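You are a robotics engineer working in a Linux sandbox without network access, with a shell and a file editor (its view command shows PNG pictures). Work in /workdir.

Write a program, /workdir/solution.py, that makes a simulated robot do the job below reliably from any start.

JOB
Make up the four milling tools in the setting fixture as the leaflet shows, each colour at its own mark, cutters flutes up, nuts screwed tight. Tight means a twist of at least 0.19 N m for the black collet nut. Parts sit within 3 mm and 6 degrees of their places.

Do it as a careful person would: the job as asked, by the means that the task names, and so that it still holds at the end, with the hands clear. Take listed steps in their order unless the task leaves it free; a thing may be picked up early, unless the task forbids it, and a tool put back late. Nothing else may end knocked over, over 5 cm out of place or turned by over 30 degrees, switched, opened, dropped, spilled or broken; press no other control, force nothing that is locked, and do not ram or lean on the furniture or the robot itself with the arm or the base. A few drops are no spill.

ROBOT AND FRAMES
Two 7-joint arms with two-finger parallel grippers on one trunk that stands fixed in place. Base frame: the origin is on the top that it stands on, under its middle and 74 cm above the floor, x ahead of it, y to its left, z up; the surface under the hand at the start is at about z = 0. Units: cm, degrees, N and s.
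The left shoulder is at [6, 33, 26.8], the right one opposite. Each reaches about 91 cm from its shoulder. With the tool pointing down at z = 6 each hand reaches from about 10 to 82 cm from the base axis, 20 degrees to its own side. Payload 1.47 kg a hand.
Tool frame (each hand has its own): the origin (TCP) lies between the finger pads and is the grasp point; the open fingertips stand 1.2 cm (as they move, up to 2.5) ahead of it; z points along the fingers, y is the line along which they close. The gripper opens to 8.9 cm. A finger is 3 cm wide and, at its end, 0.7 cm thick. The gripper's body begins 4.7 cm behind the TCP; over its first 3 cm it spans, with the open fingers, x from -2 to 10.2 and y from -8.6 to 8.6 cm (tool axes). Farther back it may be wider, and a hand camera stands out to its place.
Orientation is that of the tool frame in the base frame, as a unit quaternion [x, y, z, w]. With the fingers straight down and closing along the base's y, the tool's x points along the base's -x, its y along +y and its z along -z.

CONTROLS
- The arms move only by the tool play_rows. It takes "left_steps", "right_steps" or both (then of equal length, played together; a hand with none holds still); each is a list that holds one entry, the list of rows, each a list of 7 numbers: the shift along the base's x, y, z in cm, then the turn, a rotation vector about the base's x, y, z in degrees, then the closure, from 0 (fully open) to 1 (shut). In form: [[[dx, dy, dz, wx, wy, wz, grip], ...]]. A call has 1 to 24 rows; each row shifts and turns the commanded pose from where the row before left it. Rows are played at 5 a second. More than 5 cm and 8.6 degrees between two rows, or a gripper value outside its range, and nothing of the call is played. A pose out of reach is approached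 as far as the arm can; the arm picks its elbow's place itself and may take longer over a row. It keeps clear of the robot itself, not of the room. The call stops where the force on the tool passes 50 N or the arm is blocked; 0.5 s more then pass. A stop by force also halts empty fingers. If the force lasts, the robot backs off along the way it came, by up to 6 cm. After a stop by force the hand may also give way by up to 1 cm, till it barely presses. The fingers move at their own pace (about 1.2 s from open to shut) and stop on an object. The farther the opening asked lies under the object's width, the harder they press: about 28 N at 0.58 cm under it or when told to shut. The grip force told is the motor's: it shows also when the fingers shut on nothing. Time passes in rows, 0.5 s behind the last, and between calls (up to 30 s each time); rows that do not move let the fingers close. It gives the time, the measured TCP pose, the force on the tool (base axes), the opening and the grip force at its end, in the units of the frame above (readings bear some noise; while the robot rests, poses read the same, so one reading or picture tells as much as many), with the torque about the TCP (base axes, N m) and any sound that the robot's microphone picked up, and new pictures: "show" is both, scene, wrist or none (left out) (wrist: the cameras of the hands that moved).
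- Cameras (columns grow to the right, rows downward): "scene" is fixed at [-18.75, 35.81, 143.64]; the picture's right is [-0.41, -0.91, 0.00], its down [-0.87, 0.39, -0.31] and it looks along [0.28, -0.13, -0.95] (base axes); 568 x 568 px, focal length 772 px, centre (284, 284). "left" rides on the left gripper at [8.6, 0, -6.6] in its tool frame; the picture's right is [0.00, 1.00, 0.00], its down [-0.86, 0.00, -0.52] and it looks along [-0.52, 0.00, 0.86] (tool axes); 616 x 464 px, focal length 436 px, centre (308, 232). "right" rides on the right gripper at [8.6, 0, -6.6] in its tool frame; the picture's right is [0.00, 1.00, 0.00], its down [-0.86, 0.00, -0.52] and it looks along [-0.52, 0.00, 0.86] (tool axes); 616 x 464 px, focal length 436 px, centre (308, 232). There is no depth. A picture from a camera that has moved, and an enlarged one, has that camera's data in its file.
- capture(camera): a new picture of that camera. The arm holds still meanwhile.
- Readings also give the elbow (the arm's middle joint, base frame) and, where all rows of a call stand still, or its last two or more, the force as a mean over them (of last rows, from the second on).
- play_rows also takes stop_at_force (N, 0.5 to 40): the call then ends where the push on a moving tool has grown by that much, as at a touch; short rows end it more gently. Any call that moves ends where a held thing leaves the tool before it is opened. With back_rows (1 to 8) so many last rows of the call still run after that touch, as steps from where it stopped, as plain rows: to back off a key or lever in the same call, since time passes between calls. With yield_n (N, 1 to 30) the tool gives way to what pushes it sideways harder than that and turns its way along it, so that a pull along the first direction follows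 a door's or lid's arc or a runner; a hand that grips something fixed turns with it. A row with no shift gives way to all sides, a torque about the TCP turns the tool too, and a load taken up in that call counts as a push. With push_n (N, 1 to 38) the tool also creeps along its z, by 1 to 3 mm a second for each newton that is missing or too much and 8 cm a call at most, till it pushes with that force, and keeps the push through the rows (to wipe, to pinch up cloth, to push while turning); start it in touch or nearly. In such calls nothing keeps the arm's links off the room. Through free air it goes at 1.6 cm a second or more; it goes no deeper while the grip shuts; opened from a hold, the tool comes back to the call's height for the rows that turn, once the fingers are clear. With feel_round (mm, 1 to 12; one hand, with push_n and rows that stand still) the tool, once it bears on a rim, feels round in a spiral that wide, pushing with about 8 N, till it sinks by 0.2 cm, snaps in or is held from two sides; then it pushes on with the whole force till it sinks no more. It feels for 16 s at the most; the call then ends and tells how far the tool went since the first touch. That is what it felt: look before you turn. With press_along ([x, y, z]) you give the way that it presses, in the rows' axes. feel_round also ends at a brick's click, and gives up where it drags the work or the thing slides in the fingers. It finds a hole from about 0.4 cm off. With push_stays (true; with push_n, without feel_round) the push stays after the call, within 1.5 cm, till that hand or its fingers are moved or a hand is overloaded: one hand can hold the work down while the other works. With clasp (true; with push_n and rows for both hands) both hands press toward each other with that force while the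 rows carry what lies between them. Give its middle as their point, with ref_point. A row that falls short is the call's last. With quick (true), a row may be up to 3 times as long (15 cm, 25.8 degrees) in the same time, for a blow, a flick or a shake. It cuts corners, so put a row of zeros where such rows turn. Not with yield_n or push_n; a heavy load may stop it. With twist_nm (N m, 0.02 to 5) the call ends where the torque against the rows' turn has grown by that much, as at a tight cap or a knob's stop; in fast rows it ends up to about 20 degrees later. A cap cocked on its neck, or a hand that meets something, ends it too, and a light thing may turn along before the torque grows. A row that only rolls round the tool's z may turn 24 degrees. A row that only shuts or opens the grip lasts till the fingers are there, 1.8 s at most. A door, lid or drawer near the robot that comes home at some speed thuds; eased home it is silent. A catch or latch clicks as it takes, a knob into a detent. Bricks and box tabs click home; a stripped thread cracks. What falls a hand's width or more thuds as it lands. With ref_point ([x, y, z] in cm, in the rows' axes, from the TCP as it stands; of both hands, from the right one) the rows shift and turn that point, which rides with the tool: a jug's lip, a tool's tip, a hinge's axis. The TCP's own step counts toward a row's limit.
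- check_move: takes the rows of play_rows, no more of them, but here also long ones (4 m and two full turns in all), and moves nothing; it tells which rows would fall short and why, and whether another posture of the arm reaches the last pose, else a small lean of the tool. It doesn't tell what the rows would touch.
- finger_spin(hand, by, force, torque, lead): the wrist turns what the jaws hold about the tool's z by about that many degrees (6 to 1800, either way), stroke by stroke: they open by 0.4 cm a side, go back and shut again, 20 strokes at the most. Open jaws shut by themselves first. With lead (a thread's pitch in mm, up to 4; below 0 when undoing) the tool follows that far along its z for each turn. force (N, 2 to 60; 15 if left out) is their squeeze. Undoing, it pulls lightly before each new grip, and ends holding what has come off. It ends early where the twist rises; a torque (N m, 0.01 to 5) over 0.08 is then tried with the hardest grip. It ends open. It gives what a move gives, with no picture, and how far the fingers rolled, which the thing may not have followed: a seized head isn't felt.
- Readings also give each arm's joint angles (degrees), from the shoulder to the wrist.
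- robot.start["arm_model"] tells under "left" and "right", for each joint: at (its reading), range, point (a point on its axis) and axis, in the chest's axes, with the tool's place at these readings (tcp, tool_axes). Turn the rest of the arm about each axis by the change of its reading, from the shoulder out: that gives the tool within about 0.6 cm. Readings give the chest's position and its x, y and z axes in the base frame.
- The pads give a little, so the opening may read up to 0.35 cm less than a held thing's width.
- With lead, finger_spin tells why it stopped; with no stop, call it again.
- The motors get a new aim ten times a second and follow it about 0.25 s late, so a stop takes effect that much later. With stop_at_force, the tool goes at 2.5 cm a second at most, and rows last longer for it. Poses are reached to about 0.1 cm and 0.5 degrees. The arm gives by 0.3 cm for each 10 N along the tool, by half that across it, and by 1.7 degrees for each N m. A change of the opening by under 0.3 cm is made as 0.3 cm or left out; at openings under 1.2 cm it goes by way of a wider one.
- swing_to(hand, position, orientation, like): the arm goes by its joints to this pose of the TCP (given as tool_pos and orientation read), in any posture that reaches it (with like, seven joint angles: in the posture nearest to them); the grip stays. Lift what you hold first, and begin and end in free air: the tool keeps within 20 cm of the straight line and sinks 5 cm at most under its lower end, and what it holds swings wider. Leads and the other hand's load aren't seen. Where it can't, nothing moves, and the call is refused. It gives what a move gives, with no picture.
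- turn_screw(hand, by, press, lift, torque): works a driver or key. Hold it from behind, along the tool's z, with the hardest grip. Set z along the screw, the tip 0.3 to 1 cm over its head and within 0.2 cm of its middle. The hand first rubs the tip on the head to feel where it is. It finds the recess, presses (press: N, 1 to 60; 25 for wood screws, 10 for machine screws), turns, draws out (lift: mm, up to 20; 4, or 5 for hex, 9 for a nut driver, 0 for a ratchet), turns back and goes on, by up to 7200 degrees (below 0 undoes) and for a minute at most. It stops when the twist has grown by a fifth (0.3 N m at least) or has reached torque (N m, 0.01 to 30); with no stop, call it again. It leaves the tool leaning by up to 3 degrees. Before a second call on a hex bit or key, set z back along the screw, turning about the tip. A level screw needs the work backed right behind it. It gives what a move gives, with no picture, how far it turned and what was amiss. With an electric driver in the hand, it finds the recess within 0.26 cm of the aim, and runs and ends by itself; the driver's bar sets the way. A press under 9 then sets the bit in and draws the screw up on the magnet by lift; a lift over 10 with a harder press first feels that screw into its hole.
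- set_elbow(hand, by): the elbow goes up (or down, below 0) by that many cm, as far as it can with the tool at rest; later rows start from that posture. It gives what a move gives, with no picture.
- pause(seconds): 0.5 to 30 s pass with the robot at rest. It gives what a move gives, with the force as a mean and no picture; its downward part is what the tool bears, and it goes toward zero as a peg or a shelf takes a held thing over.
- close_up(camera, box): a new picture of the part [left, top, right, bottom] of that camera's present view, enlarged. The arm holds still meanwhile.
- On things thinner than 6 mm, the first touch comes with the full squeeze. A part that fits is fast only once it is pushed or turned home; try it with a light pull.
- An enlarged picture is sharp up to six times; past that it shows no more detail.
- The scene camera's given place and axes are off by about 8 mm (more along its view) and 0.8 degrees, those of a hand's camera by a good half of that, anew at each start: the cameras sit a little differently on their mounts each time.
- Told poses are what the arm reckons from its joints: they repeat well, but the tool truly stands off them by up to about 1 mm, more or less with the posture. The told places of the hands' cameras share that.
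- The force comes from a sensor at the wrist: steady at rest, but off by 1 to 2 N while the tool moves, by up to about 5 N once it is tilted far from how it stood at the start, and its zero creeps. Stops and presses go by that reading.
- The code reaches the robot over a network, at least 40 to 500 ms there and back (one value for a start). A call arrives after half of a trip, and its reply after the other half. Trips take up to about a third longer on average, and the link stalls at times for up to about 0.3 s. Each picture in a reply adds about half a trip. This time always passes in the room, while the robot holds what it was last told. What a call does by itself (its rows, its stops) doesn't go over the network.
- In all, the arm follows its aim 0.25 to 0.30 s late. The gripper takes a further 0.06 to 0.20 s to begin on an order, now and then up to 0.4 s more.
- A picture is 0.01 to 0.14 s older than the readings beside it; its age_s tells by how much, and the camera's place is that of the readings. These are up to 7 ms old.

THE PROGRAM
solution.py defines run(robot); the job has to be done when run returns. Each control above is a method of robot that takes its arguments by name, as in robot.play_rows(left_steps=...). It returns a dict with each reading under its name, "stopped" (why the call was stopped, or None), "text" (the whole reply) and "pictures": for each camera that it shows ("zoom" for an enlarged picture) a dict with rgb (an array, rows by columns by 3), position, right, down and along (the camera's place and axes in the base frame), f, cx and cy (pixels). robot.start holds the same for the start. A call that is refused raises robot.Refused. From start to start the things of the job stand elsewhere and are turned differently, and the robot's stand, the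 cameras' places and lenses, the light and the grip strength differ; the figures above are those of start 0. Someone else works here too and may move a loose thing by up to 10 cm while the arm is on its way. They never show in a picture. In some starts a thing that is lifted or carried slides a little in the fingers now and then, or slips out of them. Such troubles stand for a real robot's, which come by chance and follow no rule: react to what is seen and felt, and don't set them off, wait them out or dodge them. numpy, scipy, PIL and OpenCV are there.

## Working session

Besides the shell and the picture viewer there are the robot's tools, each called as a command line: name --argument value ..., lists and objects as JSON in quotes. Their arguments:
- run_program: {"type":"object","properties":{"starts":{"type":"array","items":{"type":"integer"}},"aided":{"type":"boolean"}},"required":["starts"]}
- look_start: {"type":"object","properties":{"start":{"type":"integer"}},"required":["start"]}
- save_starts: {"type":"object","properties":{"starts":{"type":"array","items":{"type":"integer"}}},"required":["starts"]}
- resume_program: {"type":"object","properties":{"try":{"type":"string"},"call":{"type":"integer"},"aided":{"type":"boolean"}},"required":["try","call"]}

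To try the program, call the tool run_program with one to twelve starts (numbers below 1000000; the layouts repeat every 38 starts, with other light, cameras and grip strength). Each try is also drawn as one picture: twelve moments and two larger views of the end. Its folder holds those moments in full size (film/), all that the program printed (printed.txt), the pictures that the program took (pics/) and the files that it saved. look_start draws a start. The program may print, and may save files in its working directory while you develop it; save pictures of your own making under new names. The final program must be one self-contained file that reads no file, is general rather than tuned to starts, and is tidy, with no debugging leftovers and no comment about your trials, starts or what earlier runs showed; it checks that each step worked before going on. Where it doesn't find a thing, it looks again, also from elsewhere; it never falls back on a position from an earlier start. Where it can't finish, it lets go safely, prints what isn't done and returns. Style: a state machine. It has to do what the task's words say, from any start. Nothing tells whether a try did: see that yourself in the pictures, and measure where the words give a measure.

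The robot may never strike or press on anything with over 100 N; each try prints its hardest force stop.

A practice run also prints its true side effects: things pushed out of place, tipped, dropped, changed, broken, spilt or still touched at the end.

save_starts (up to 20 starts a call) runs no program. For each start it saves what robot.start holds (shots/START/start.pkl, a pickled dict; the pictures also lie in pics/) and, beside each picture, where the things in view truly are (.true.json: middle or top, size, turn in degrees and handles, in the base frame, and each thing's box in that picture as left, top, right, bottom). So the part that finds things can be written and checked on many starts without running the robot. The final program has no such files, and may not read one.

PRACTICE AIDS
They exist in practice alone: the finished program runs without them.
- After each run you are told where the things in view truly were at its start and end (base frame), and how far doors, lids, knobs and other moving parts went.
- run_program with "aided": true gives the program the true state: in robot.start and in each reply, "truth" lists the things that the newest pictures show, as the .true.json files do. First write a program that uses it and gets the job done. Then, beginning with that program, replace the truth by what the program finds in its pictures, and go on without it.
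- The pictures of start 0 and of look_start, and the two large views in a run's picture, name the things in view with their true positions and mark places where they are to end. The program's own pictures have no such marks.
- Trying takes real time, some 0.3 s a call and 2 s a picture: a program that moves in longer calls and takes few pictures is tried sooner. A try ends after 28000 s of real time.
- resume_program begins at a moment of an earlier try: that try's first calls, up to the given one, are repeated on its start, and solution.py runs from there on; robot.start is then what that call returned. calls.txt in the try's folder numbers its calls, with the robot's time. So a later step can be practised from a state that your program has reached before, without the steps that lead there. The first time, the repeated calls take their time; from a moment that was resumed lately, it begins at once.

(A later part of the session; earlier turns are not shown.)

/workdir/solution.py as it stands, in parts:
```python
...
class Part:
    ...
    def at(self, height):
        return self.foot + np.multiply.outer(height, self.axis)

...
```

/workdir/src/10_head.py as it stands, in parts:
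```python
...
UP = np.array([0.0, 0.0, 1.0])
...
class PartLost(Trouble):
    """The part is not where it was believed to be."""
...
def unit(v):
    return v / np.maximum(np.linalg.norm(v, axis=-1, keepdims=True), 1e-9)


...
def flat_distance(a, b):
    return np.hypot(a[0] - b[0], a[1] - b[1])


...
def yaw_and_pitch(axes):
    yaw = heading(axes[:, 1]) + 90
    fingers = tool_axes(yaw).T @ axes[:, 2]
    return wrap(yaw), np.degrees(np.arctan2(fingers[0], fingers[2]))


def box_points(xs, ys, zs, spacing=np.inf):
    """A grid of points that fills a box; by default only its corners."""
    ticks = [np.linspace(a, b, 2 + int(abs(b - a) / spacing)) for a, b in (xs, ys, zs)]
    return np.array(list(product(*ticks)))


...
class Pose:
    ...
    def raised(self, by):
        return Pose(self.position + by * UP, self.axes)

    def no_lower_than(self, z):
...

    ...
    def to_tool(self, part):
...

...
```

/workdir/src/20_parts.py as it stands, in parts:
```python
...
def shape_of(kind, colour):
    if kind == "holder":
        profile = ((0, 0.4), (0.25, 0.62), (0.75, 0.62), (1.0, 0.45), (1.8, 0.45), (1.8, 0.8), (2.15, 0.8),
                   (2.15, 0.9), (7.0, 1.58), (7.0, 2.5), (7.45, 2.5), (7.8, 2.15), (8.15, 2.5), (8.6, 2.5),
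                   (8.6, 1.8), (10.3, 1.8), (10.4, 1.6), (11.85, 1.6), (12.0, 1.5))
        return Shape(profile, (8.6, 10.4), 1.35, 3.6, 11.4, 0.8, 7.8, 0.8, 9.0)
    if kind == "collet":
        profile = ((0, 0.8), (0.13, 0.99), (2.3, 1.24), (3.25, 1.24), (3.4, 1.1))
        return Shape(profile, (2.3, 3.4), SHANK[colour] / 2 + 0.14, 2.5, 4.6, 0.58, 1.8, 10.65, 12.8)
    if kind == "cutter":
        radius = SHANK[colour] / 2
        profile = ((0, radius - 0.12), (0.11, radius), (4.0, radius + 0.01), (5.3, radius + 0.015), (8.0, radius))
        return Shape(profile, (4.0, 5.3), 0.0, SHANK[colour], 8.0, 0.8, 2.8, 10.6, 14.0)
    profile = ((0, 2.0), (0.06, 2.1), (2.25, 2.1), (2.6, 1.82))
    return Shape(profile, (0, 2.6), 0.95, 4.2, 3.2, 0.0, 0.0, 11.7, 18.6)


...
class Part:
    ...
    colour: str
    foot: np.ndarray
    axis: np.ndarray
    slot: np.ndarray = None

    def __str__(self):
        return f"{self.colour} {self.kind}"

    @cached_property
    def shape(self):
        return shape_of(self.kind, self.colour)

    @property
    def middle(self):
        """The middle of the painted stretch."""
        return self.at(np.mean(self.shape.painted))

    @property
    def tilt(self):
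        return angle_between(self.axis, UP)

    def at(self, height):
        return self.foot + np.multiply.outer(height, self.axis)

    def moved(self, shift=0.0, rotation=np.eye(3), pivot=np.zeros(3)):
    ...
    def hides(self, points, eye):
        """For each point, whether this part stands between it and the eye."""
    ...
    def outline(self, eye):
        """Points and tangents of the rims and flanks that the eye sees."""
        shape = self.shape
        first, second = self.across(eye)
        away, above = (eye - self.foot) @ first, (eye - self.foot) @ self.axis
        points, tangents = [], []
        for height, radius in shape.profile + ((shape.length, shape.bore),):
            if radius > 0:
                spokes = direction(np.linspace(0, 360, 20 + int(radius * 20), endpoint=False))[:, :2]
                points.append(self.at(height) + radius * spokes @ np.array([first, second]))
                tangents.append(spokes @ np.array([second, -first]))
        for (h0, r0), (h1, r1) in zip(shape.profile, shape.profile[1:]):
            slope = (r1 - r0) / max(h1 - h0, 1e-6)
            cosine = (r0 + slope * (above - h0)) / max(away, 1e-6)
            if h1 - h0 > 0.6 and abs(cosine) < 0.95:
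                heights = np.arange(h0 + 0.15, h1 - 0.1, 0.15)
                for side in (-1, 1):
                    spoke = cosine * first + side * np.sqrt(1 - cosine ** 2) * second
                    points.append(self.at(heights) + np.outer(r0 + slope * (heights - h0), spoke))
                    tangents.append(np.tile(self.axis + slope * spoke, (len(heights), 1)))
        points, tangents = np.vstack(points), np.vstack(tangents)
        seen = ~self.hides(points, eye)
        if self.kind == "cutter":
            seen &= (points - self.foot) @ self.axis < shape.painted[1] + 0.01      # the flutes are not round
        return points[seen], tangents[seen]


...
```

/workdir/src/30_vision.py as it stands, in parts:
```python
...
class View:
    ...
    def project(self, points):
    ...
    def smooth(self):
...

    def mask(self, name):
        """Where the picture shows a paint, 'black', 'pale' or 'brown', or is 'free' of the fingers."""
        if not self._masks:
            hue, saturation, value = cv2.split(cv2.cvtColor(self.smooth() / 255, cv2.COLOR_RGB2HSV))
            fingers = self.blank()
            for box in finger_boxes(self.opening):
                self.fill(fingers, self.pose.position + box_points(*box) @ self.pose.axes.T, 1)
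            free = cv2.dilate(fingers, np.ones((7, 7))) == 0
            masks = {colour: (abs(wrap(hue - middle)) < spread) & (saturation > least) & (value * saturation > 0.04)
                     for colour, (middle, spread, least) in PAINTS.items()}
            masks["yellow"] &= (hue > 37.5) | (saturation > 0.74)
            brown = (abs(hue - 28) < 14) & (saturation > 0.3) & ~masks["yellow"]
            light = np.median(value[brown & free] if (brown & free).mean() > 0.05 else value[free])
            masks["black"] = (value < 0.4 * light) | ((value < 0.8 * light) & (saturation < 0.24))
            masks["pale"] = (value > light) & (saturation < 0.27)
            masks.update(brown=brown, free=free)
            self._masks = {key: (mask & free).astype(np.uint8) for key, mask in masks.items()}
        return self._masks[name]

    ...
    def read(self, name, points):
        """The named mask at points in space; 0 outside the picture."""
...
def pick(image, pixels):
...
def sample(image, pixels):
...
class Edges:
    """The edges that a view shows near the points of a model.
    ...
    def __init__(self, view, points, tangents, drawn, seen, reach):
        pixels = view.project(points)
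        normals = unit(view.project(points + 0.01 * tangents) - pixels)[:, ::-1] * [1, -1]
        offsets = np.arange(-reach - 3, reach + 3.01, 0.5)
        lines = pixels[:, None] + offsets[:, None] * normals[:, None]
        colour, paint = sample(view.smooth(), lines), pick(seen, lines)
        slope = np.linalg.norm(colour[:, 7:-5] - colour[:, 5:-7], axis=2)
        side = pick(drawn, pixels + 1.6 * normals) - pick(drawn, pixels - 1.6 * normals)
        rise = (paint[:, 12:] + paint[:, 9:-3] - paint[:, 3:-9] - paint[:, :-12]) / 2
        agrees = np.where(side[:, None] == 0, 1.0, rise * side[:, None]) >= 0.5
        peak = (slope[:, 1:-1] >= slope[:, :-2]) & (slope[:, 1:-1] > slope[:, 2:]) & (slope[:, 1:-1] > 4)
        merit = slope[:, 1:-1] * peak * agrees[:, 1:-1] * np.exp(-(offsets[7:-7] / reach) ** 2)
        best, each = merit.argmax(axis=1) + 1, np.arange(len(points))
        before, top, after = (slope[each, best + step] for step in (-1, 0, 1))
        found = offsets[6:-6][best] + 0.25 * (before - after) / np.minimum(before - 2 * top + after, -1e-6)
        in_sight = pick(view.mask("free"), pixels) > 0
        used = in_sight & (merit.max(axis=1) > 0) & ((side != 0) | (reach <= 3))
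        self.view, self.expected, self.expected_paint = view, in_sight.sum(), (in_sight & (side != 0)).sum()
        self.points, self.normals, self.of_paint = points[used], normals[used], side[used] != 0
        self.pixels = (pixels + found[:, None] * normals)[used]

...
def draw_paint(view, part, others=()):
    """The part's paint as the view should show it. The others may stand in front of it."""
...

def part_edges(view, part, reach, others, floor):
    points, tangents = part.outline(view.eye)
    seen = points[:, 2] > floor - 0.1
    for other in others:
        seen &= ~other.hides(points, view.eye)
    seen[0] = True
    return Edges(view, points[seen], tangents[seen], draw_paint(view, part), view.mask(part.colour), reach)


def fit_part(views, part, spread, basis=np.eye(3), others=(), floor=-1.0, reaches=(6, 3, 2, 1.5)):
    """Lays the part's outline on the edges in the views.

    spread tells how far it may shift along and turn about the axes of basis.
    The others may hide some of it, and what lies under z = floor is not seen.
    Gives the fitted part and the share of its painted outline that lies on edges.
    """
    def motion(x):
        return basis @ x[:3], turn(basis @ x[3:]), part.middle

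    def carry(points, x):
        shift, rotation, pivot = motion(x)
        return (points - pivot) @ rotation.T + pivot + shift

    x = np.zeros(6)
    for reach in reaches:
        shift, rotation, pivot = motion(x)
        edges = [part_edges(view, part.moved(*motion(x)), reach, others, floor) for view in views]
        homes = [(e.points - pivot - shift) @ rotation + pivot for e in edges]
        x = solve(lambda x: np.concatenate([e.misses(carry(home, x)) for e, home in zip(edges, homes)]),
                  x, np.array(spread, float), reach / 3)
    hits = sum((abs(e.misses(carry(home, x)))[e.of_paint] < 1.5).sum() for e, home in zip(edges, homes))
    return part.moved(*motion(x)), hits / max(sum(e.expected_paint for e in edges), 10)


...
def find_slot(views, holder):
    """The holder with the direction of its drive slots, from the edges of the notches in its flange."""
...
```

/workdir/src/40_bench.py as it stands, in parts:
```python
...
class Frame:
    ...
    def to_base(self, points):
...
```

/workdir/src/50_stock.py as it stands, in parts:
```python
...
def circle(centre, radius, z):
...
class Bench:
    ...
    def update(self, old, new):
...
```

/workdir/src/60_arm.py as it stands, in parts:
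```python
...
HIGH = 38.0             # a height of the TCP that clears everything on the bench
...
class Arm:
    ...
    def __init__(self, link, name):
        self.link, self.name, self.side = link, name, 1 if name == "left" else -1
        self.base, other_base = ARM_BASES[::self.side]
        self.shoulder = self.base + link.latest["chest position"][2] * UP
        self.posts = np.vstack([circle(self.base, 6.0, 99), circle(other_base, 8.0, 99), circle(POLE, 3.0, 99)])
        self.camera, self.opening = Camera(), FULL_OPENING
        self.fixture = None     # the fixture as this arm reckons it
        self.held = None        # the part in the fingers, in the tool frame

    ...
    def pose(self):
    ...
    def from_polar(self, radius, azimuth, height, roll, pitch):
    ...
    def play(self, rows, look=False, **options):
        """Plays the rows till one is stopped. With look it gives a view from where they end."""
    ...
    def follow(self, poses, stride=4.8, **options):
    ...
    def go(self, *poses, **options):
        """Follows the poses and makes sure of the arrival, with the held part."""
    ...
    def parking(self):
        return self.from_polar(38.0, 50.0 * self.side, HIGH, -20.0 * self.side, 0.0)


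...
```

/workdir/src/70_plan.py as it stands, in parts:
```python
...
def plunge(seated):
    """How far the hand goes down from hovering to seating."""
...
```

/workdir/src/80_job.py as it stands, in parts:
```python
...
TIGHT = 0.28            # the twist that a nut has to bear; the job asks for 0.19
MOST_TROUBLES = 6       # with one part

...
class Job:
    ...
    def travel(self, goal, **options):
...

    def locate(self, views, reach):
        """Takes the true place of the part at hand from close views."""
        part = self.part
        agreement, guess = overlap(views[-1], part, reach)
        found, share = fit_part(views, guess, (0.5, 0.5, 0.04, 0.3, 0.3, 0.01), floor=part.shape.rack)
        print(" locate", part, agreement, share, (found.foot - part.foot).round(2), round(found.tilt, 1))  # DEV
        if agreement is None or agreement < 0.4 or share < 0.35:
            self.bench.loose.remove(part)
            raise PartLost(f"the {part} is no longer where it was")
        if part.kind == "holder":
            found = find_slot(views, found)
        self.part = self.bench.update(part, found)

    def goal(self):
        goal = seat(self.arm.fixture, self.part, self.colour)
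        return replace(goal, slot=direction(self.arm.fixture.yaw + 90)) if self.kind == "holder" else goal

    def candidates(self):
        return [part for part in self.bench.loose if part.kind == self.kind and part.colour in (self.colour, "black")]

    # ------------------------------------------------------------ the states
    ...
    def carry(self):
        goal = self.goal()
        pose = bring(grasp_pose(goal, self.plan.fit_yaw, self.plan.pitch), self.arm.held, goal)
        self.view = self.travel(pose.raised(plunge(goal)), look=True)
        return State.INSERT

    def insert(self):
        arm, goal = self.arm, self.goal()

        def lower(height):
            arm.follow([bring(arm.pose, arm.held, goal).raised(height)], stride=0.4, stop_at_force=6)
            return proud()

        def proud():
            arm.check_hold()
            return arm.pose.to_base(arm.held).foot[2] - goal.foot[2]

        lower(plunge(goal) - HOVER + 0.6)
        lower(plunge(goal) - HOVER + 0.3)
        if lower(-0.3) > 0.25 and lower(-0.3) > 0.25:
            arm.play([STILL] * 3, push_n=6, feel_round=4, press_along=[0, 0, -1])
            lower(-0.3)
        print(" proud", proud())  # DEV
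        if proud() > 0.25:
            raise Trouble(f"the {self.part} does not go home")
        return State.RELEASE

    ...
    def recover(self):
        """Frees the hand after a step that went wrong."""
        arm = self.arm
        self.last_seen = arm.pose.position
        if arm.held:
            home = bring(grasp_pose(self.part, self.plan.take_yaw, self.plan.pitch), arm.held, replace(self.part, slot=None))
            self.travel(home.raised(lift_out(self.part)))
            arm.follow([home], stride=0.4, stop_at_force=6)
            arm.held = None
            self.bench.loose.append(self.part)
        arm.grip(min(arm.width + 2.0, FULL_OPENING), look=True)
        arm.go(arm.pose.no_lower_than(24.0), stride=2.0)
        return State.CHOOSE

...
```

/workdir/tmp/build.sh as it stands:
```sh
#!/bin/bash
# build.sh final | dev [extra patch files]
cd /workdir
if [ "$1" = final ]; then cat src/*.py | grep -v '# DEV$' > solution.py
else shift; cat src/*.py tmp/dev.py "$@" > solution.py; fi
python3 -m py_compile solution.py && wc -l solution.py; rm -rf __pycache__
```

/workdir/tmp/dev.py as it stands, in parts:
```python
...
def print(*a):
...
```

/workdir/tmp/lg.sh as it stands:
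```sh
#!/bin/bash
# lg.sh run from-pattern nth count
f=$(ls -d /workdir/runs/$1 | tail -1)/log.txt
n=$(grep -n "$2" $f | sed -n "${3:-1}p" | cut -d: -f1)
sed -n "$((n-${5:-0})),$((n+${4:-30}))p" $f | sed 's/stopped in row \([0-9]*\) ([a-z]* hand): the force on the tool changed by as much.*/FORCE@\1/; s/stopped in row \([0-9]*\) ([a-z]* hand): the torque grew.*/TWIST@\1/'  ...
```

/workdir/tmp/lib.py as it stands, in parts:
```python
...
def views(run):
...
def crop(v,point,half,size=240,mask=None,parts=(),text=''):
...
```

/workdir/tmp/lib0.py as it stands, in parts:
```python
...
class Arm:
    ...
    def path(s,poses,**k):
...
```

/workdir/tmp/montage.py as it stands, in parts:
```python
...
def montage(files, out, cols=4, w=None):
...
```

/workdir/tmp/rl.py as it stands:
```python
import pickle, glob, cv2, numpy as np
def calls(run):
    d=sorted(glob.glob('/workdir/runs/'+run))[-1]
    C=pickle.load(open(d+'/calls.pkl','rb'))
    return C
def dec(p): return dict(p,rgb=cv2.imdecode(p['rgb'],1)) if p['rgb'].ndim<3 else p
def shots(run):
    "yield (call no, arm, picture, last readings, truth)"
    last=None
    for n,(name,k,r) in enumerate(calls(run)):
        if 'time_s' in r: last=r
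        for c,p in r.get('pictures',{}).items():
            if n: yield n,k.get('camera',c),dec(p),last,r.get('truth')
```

View /workdir/tmp/m.jpg

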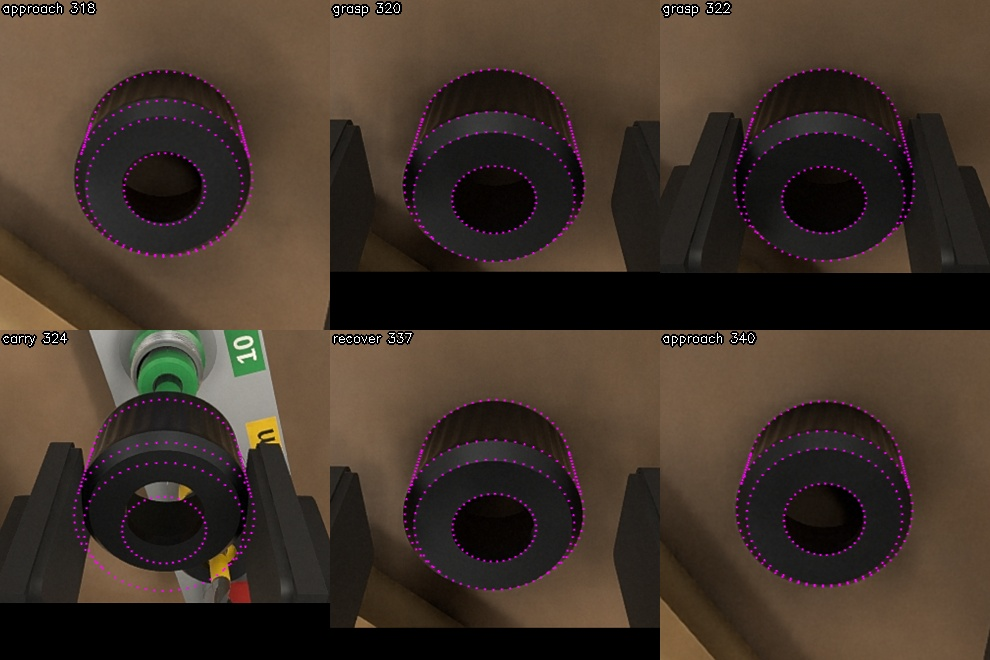

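```bash
cd /workdir; python3 - <<'E'
s=open('src/30_vision.py').read()
s=s.replace('''    def mask(self, name):''','''    @cached_property
    def grain(self):
        """The edges' normals as cosine and sine of the double angle, fading where there is no edge."""
        dx, dy = (cv2.Sobel(self.smooth(), cv2.CV_32F, *order, scale=1 / 8) for order in ((1, 0), (0, 1)))
        xx, xy, yy = (np.mean(term, axis=2) for term in (dx * dx, dx * dy, dy * dy))
        return np.dstack([xx - yy, 2 * xy]) / (xx + yy + 6.0)[..., None]

    def mask(self, name):''')
s=s.replace('''def part_edges(view, part, reach, others, floor):
    points, tangents = part.outline(view.eye)
    seen = points[:, 2] > floor - 0.1
    for other in others:
        seen &= ~other.hides(points, view.eye)
    seen[0] = True
    return Edges(view, points[seen], tangents[seen], draw_paint(view, part), view.mask(part.colour), reach)
''','''def bare_outline(view, part, others, floor):
    """The part's outline, less what the others hide and what lies under z = floor."""
    points, tangents = part.outline(view.eye)
    seen = points[:, 2] > floor - 0.1
    for other in others:
        seen &= ~other.hides(points, view.eye)
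    seen[0] = True
    return points[seen], tangents[seen]


def part_edges(view, part, reach, others, floor):
    return Edges(view, *bare_outline(view, part, others, floor), draw_paint(view, part), view.mask(part.colour), reach)


def likeness(view, part, shifts, others=(), floor=-1.0):
    """For each shift, how well edges and paint in the view follow the outline of the shifted part (up to 1)."""
    points, tangents = bare_outline(view, part, others, floor)
    home, drawn, seen = view.project(points), draw_paint(view, part), view.mask(part.colour)
    normals = unit(view.project(points + 0.01 * tangents) - home)[:, ::-1] * [1, -1]
    side = pick(drawn, home + 1.6 * normals) - pick(drawn, home - 1.6 * normals)
    pixels = view.project(points + np.reshape(shifts, (-1, 1, 3)))
    free, (cosine, sine) = pick(view.mask("free"), pixels), normals.T
    edge = (sample(view.grain, pixels) * np.column_stack([cosine ** 2 - sine ** 2, 2 * sine * cosine])).sum(axis=2)
    paint = (pick(seen, pixels + 2.5 * normals) - pick(seen, pixels - 2.5 * normals)) * side
    return [(value * weight).sum(axis=1) / np.maximum(weight.sum(axis=1), least)
            for value, weight, least in ((edge, free, len(side) / 2), (paint, free * abs(side), 1 + abs(side).sum() / 2))]
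''')
open('src/30_vision.py','w').write(s)
E
cd tmp; cat > s4.py <<'E'
from lib import *
import sys
RUNS=sys.argv[1:] or ('012_start0','012_start10','013_start102','013_start103','013_start104')
R={}
for run in RUNS:
    V=views(run); seen={}
    for x in V:
        if x['state'] in('approach','grasp') and not x['held']:
            v=x['view']; p=x['part']
            if v.opening<p.shape.width+.5: continue
            ts=[t for t in x['truth'] if t.kind==p.kind and t.colour==p.colour and flat_distance(t.foot,p.foot)<3]
            sh=box_points((-1.5,1.5),(-1.5,1.5),(0,0),.1)[::2]
            t0=time.time(); e,q=likeness(v,p,sh,floor=p.shape.rack); dt=time.time()-t0
            s=e+q*.5; b=s.argmax(); far=np.linalg.norm(sh-sh[b],axis=1)>.7; b2=np.where(far,s,-1).argmax()
            err=flat_distance(ts[0].foot,p.foot+sh[b]) if ts else np.nan
            R.setdefault((p.kind,x['state']),[]).append((err,e[b],q[b],e[b2],q[b2],x['n'],int(run.split('start')[1]),yaw_and_pitch(v.pose.axes)[1],dt))
for k,r in R.items():
    r=np.array(r); print(k,len(r),'median',np.nanmedian(r,axis=0)[[0,1,2,3,4,8]],'max err',np.nanmax(r[:,0]),'max 2nd',(r[:,3]+.5*r[:,4]).max())
    for i in np.argsort(r[:,1]+.5*r[:,2])[:4]: print('    ',r[i][:8])
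E
python3 s4.py
```

```text
('holder', 'approach') 21 median [0.06 0.77 0.94 0.27 0.16 0.15] max err 0.1678062500132357 max 2nd 0.420437517100152
     [ 0.05  0.7   0.91  0.3   0.15 28.    0.   -0.38]
     [  0.17   0.77   0.77   0.27   0.13  42.   104.    -0.05]
     [  0.09   0.78   0.76   0.28   0.18  43.   103.     0.17]
     [  0.02   0.74   0.86   0.32   0.2   58.   103.     0.11]
('holder', 'grasp') 21 median [0.07 0.65 0.73 0.19 0.11 0.15] max err 0.1637194450706065 max 2nd 0.29725483338581327
     [  0.08   0.48   0.73   0.1    0.2   81.   102.     0.09]
     [  0.16   0.59   0.57   0.24   0.11  67.   102.     0.13]
     [  0.13   0.6    0.58   0.14   0.17  60.   104.     0.04]
     [ 0.05  0.64  0.58  0.18  0.19 74.   10.   -0.29]
('collet', 'approach') 25 median [0.06 0.84 0.89 0.3  0.   0.09] max err 0.12586169258975916 max 2nd 0.3982804391333826
     [  0.13   0.75   0.76   0.29  -0.01  88.   104.    -0.1 ]
     [  0.03   0.73   0.85   0.39   0.01 116.    10.     0.08]
     [  0.05   0.89   0.63   0.26  -0.03 130.   104.    -0.01]
     [ 0.06  0.76  0.89  0.28 -0.02 88.   10.   -0.14]
('collet', 'grasp') 19 median [0.09 0.78 0.8  0.22 0.05 0.09] max err 0.1477061291702015 max 2nd 0.30604612117802094
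     [  0.03   0.68   0.23   0.22   0.08  90.   104.    -0.08]
     [  0.03   0.69   0.76   0.15   0.06 126.   102.     0.17]
     [  0.09   0.65   0.89   0.22   0.04  87.   103.     0.08]
     [  0.1    0.71   0.78   0.11   0.07 104.   104.     0.19]
('cutter', 'approach') 30 median [0.1  0.7  0.71 0.66 0.   0.08] max err 0.4364526121955073 max 2nd 0.7621460534978923
     [  0.13   0.61   0.43   0.63   0.   208.   104.    -0.04]
     [  0.34   0.71   0.33   0.66   0.   152.   104.    -0.18]
     [  0.42   0.73   0.28   0.7    0.   185.   104.    -0.28]
     [  0.34   0.7    0.35   0.66   0.   160.   104.    -0.3 ]
('cutter', 'grasp') 22 median [0.09 0.72 0.74 0.56 0.18 0.08] max err 0.1618474900969332 max 2nd 0.8418374419255146
     [  0.06   0.64   0.44   0.56   0.16 210.   104.    -0.04]
     [  0.07   0.73   0.36   0.59   0.11 210.     0.     0.03]
     [  0.09   0.61   0.59   0.6    0.22 192.   104.    -0.03]
     [  0.01   0.72   0.37   0.53   0.13 219.     0.     0.18]
('nut', 'approach') 24 median [0.07 0.83 0.78 0.18 0.21 0.1 ] max err 0.14734318327968765 max 2nd 0.35841836363195545
     [   nan   0.08   0.     0.11  -0.09 312.   104.    -9.85]
     [  0.05   0.68   0.36   0.12   0.25 330.   104.   -30.05]
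     [  0.03   0.64   0.51   0.13   0.25 259.   104.   -29.88]
     [  0.08   0.76   0.43   0.14   0.21 359.   104.   -29.96]
('nut', 'grasp') 22 median [0.14 0.76 0.67 0.17 0.18 0.1 ] max err 0.313042326365967 max 2nd 0.3595805822749908
     [  0.31   0.54   0.2    0.16   0.25 361.   104.   -30.03]
     [  0.31   0.55   0.31   0.18   0.19 332.   104.   -30.12]
     [  0.16   0.5    0.55   0.12   0.21 320.   102.    10.24]
     [  0.1    0.48   0.66   0.1    0.2  342.   102.     9.94]
```

```bash
cd /workdir/tmp; cat > s5.py <<'E'
from lib import *
ims=[]
for run,c in (('013_start104','red'),('012_start0','blue'),('013_start103','yellow')):
    seen={}
    for x in views(run):
        if x['kind']=='cutter' and x['colour']==c and x['state'] in('approach','grasp','carry','release'):
            k=x['state']; seen[k]=seen.get(k,0)+1
            if seen[k]>1: continue
            v=x['view']; p=v.pose.to_base(x['held']) if x['held'] else x['part']
            if k=='release': p=x['fitted']['cutter',c]
            ims.append(crop(v,p.at(4.6),2.6,330,c,[p],'%s %s %d'%(run[-3:],k,x['n'])))
            if k=='approach' and c=='red': ims.append(crop(v,p.at(4.6),2.6,330,None,[],'')); ims.append(crop(v,p.at(4.6),1.,330,None,[],''));ims.append(crop(v,p.at(4.6),8,330,None,[],''))
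montage(ims,'m.jpg',4)
E
python3 s5.py
```

```text
(no output)
```

View /workdir/tmp/m.jpg

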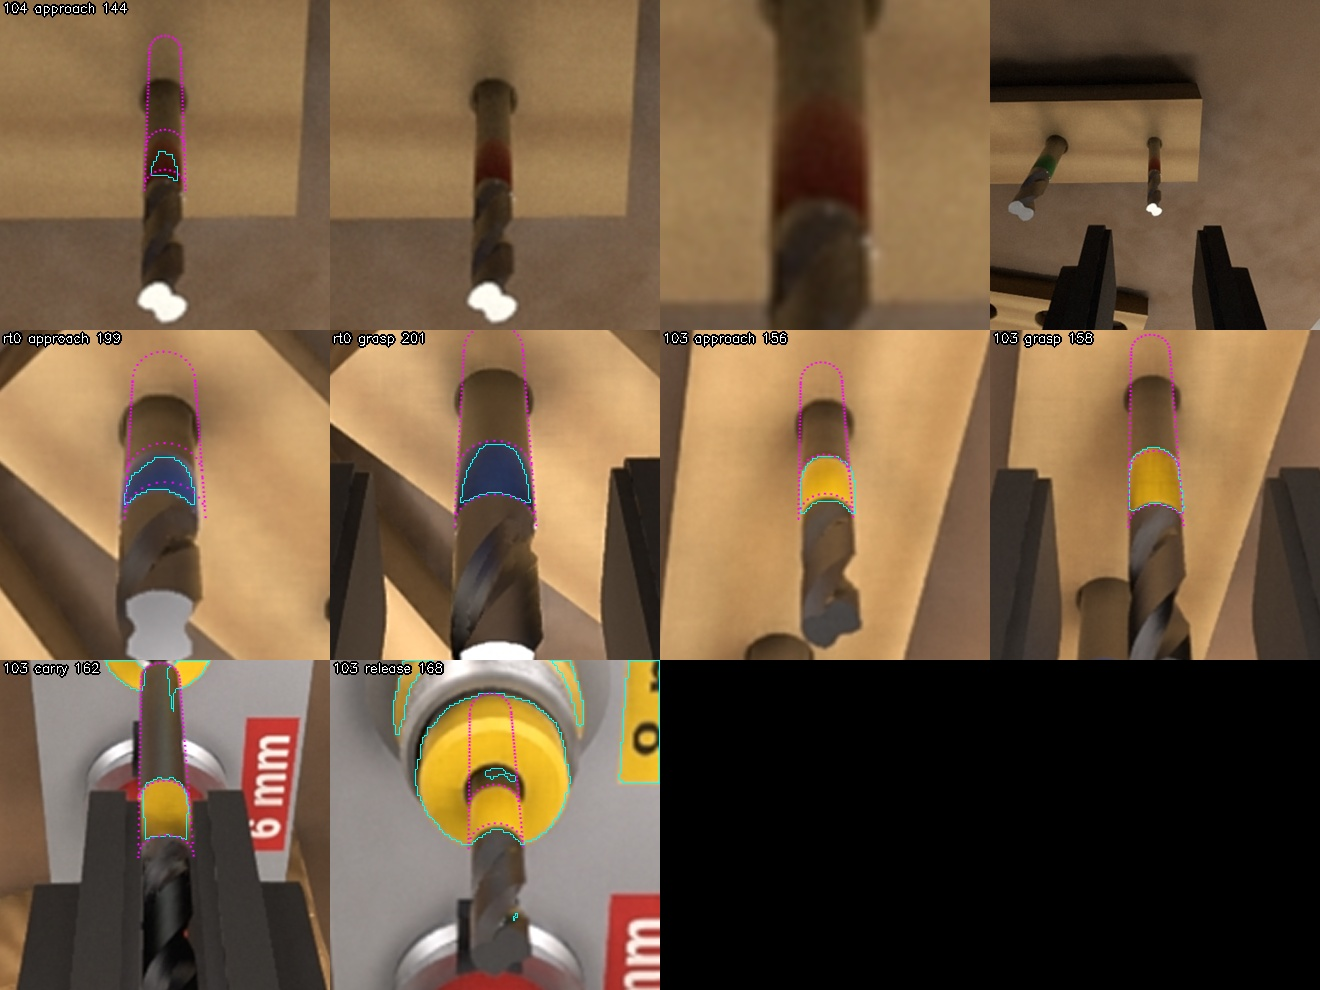

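```bash
cd /workdir; J=1 W=330 tmp/lg.sh 013_start103 "other arm" 2 1 0; python3 - <<'E'
import sys; sys.path.insert(0,'/workdir/tmp')
from rl import *
C=calls('013_start103')
for n in (340,341,343):
    r=C[n][2]; print(n,C[n][1]['left_steps'][0][0],r['left_elbow'],r['left_joint angles'],r['right_elbow'],r['right_tool_pos'],r['right_joint angles']); print([l for l in r['text'].split('\n') if 'reach' in l][0][:400] if n>340 else '')
C=calls('013_start101')
for n,(name,k,r) in enumerate(C):
    if 'other arm' in r.get('text',''):
        print(n,r['left_elbow'],r['left_tool_pos'],r['right_elbow'],r['right_tool_pos'],r['right_orientation'],r['right_joint angles'],[l for l in r['text'].split('\n') if 'reach' in l][0][:300])
m=C[0][2]['arm_model']['left']; print(np.round(m['point'],1).tolist(), m['range'])
E
```

```text
  #346 11 l 802.4 17.7,-32.24,16.99 yp -0.5,-10.1 F 0.3,1.2,0.8 Tz 0.03 w 6.01 0.1 j 73,46,7,60,5,77,76 left hand out of reach, approached as far as the arm can: row 8 (row 8: the arm would meet the other arm; short by 1.5 cm and 0.0 degrees)
recover, blue nut: the left hand did not get there: out of reach
340 [0.0, 0.0, 0.75, 0.0, 0.0, 0.0, 1.0] [13.12, 7.7, 40.7] [73.3, 51.9, 5.6, 69.4, 6.1, 61.4, 73.9] [-6.7, -45.5, 50.7] [30.45, -62.11, 37.85] [31.0, -42.2, -52.1, 108.4, -32.5, 98.9, 11.7]

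341 [0.0, -1.4210854715202005e-15, 3.9, -0.04766681443260128, -6.146913391184349e-05, 3.520792551811663e-08, 1.0] [12.6, 9.5, 43.81] [73.1, 45.1, 6.0, 61.6, 5.7, 75.7, 76.0] [-6.7, -45.5, 50.7] [30.45, -62.11, 37.85] [31.0, -42.2, -52.1, 108.4, -32.5, 98.9, 11.7]
left hand out of reach, approached as far as the arm can: row 4 (row 4: the arm would meet the other arm; short by 3.7 cm and 0.0 degrees)
343 [-1.4828318420256892e-05, -0.003459013138851219, -3.9699999460722424, 0.10416167012323906, 0.025084885396632194, -0.041290921152377466, 1.0] [13.2, 7.71, 40.8] [72.9, 51.9, 6.1, 69.5, 5.7, 61.4, 74.1] [-6.7, -45.5, 50.7] [30.45, -62.11, 37.85] [31.0, -42.2, -52.1, 108.4, -32.5, 98.8, 11.7]Traceback (most recent call last):
  File "<stdin>", line 5, in <module>
IndexError: list index out of range
```

```bash
cd /workdir; cat > tmp/ed.py <<'E'
def sub(name,*pairs):
    import glob
    f=glob.glob('/workdir/src/%s*'%name)[0]; s=open(f).read()
    for a,b in zip(pairs[::2],pairs[1::2]):
        assert s.count(a)==1,(name,s.count(a),a[:80])
        s=s.replace(a,b)
    open(f,'w').write(s)
def between(name,start,end,new):
    import glob
    f=glob.glob('/workdir/src/%s*'%name)[0]; s=open(f).read()
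    assert s.count(start)==1,(start,s.count(start))
    i=s.index(start); j=s.index(end,i) if end else len(s)
    open(f,'w').write(s[:i]+new+s[j:])
E
cd tmp; python3 - <<'E'
from ed import *
sub('20','''            seen &= (points - self.foot) @ self.axis < shape.painted[1] + 0.01      # the flutes are not round
''','''            heights = (points - self.foot) @ self.axis      # the flutes are not round; the band's lower rim is blurred
            seen &= (heights < shape.painted[1] + 0.01) & (abs(heights - shape.painted[0]) > 0.001)
''',"(4.0, radius + 0.01), (5.3, radius + 0.015)","(4.0, radius), (5.3, radius)")
sub('30','''    return [(value * weight).sum(axis=1) / np.maximum(weight.sum(axis=1), least)
            for value, weight, least in ((edge, free, len(side) / 2), (paint, free * abs(side), 1 + abs(side).sum() / 2))]
''','''    edge = (edge * free).sum(axis=1) / np.maximum(free.sum(axis=1), len(side) / 2)
    paint = (paint * free).sum(axis=1) / np.maximum(free @ abs(side), 1 + abs(side).sum() / 2)
    return 0.6 * edge + 0.4 * paint


def best_shift(views, part, shifts, **hidden):
    """The part at that one of the shifts where it looks most like the views, and that likeness."""
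    scores = np.mean([likeness(view, part, shifts, **hidden) for view in views], axis=0)
    return part.moved(shifts[scores.argmax()]), scores.max()


def level_shifts(reach, spacing=0.1):
    return box_points((-reach, reach), (-reach, reach), (0, 0), spacing)[::2]
''',"agrees = np.where(side[:, None] == 0, 1.0, rise * side[:, None]) >= 0.5","agrees = (side[:, None] == 0) | (rise * side[:, None] >= 0.5) | (reach <= 3)",
"reaches=(6, 3, 2, 1.5)","reaches=(3, 2, 1.5)")
sub('60',"circle(other_base, 8.0, 99)","circle(other_base, 11.5, 99)","self.from_polar(38.0, 50.0 * self.side, HIGH, -20.0 * self.side, 0.0)","self.from_polar(38.0, 60.0 * self.side, HIGH, -30.0 * self.side, 0.0)")
between('80','    def locate(','    def goal(','''    def locate(self, views, reach):
        """Takes the true place of the part at hand from close views."""
        part, floor = self.part, self.part.shape.rack
        guess, alike = best_shift(views, part, level_shifts(reach), floor=floor)
        if alike < 0.33:
            self.bench.loose.remove(part)
            raise PartLost(f"the {part} is no longer where it was")
        found, _ = fit_part(views, guess, (0.5, 0.5, 0.04, 0.3, 0.3, 0.01), floor=floor)
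        print(" locate", part, round(alike, 2), (found.foot - part.foot).round(2), round(found.tilt, 1))  # DEV
        self.part = self.bench.update(part, find_slot(views, found) if part.kind == "holder" else found)

    def check_slide(self, view):
        """Takes account of how far the held part has slid in the fingers."""
        part = view.pose.to_base(self.arm.held)
        slid, alike = best_shift([view], part, np.outer(np.arange(-2.0, 0.5, 0.04), UP))
        print(" slide", part, round(alike, 2), round(slid.foot[2] - part.foot[2], 2))  # DEV
        if alike > 0.33 and abs(slid.foot[2] - part.foot[2]) > 0.14:
            self.arm.held = view.pose.to_tool(slid)

''')
sub('80','''        self.view = self.travel(pose.raised(plunge(goal)), look=True)
''','''        self.check_slide(self.travel(pose.raised(plunge(goal)), look=True))
''','''        if lower(-0.3) > 0.25 and lower(-0.3) > 0.25:
            arm.play''','''        lower(-0.3)
        self.check_slide(arm.play([], look=True))
        if proud() > 0.25 and lower(-0.3) > 0.25:
            arm.play''','arm.go(arm.pose.no_lower_than(24.0), stride=2.0)','arm.follow([arm.pose.no_lower_than(24.0)], stride=2.0)',
'MOST_TROUBLES = 6 ','MOST_TROUBLES = 3 ')
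E
cd ..; tmp/build.sh dev
```

```text
1558 solution.py
```

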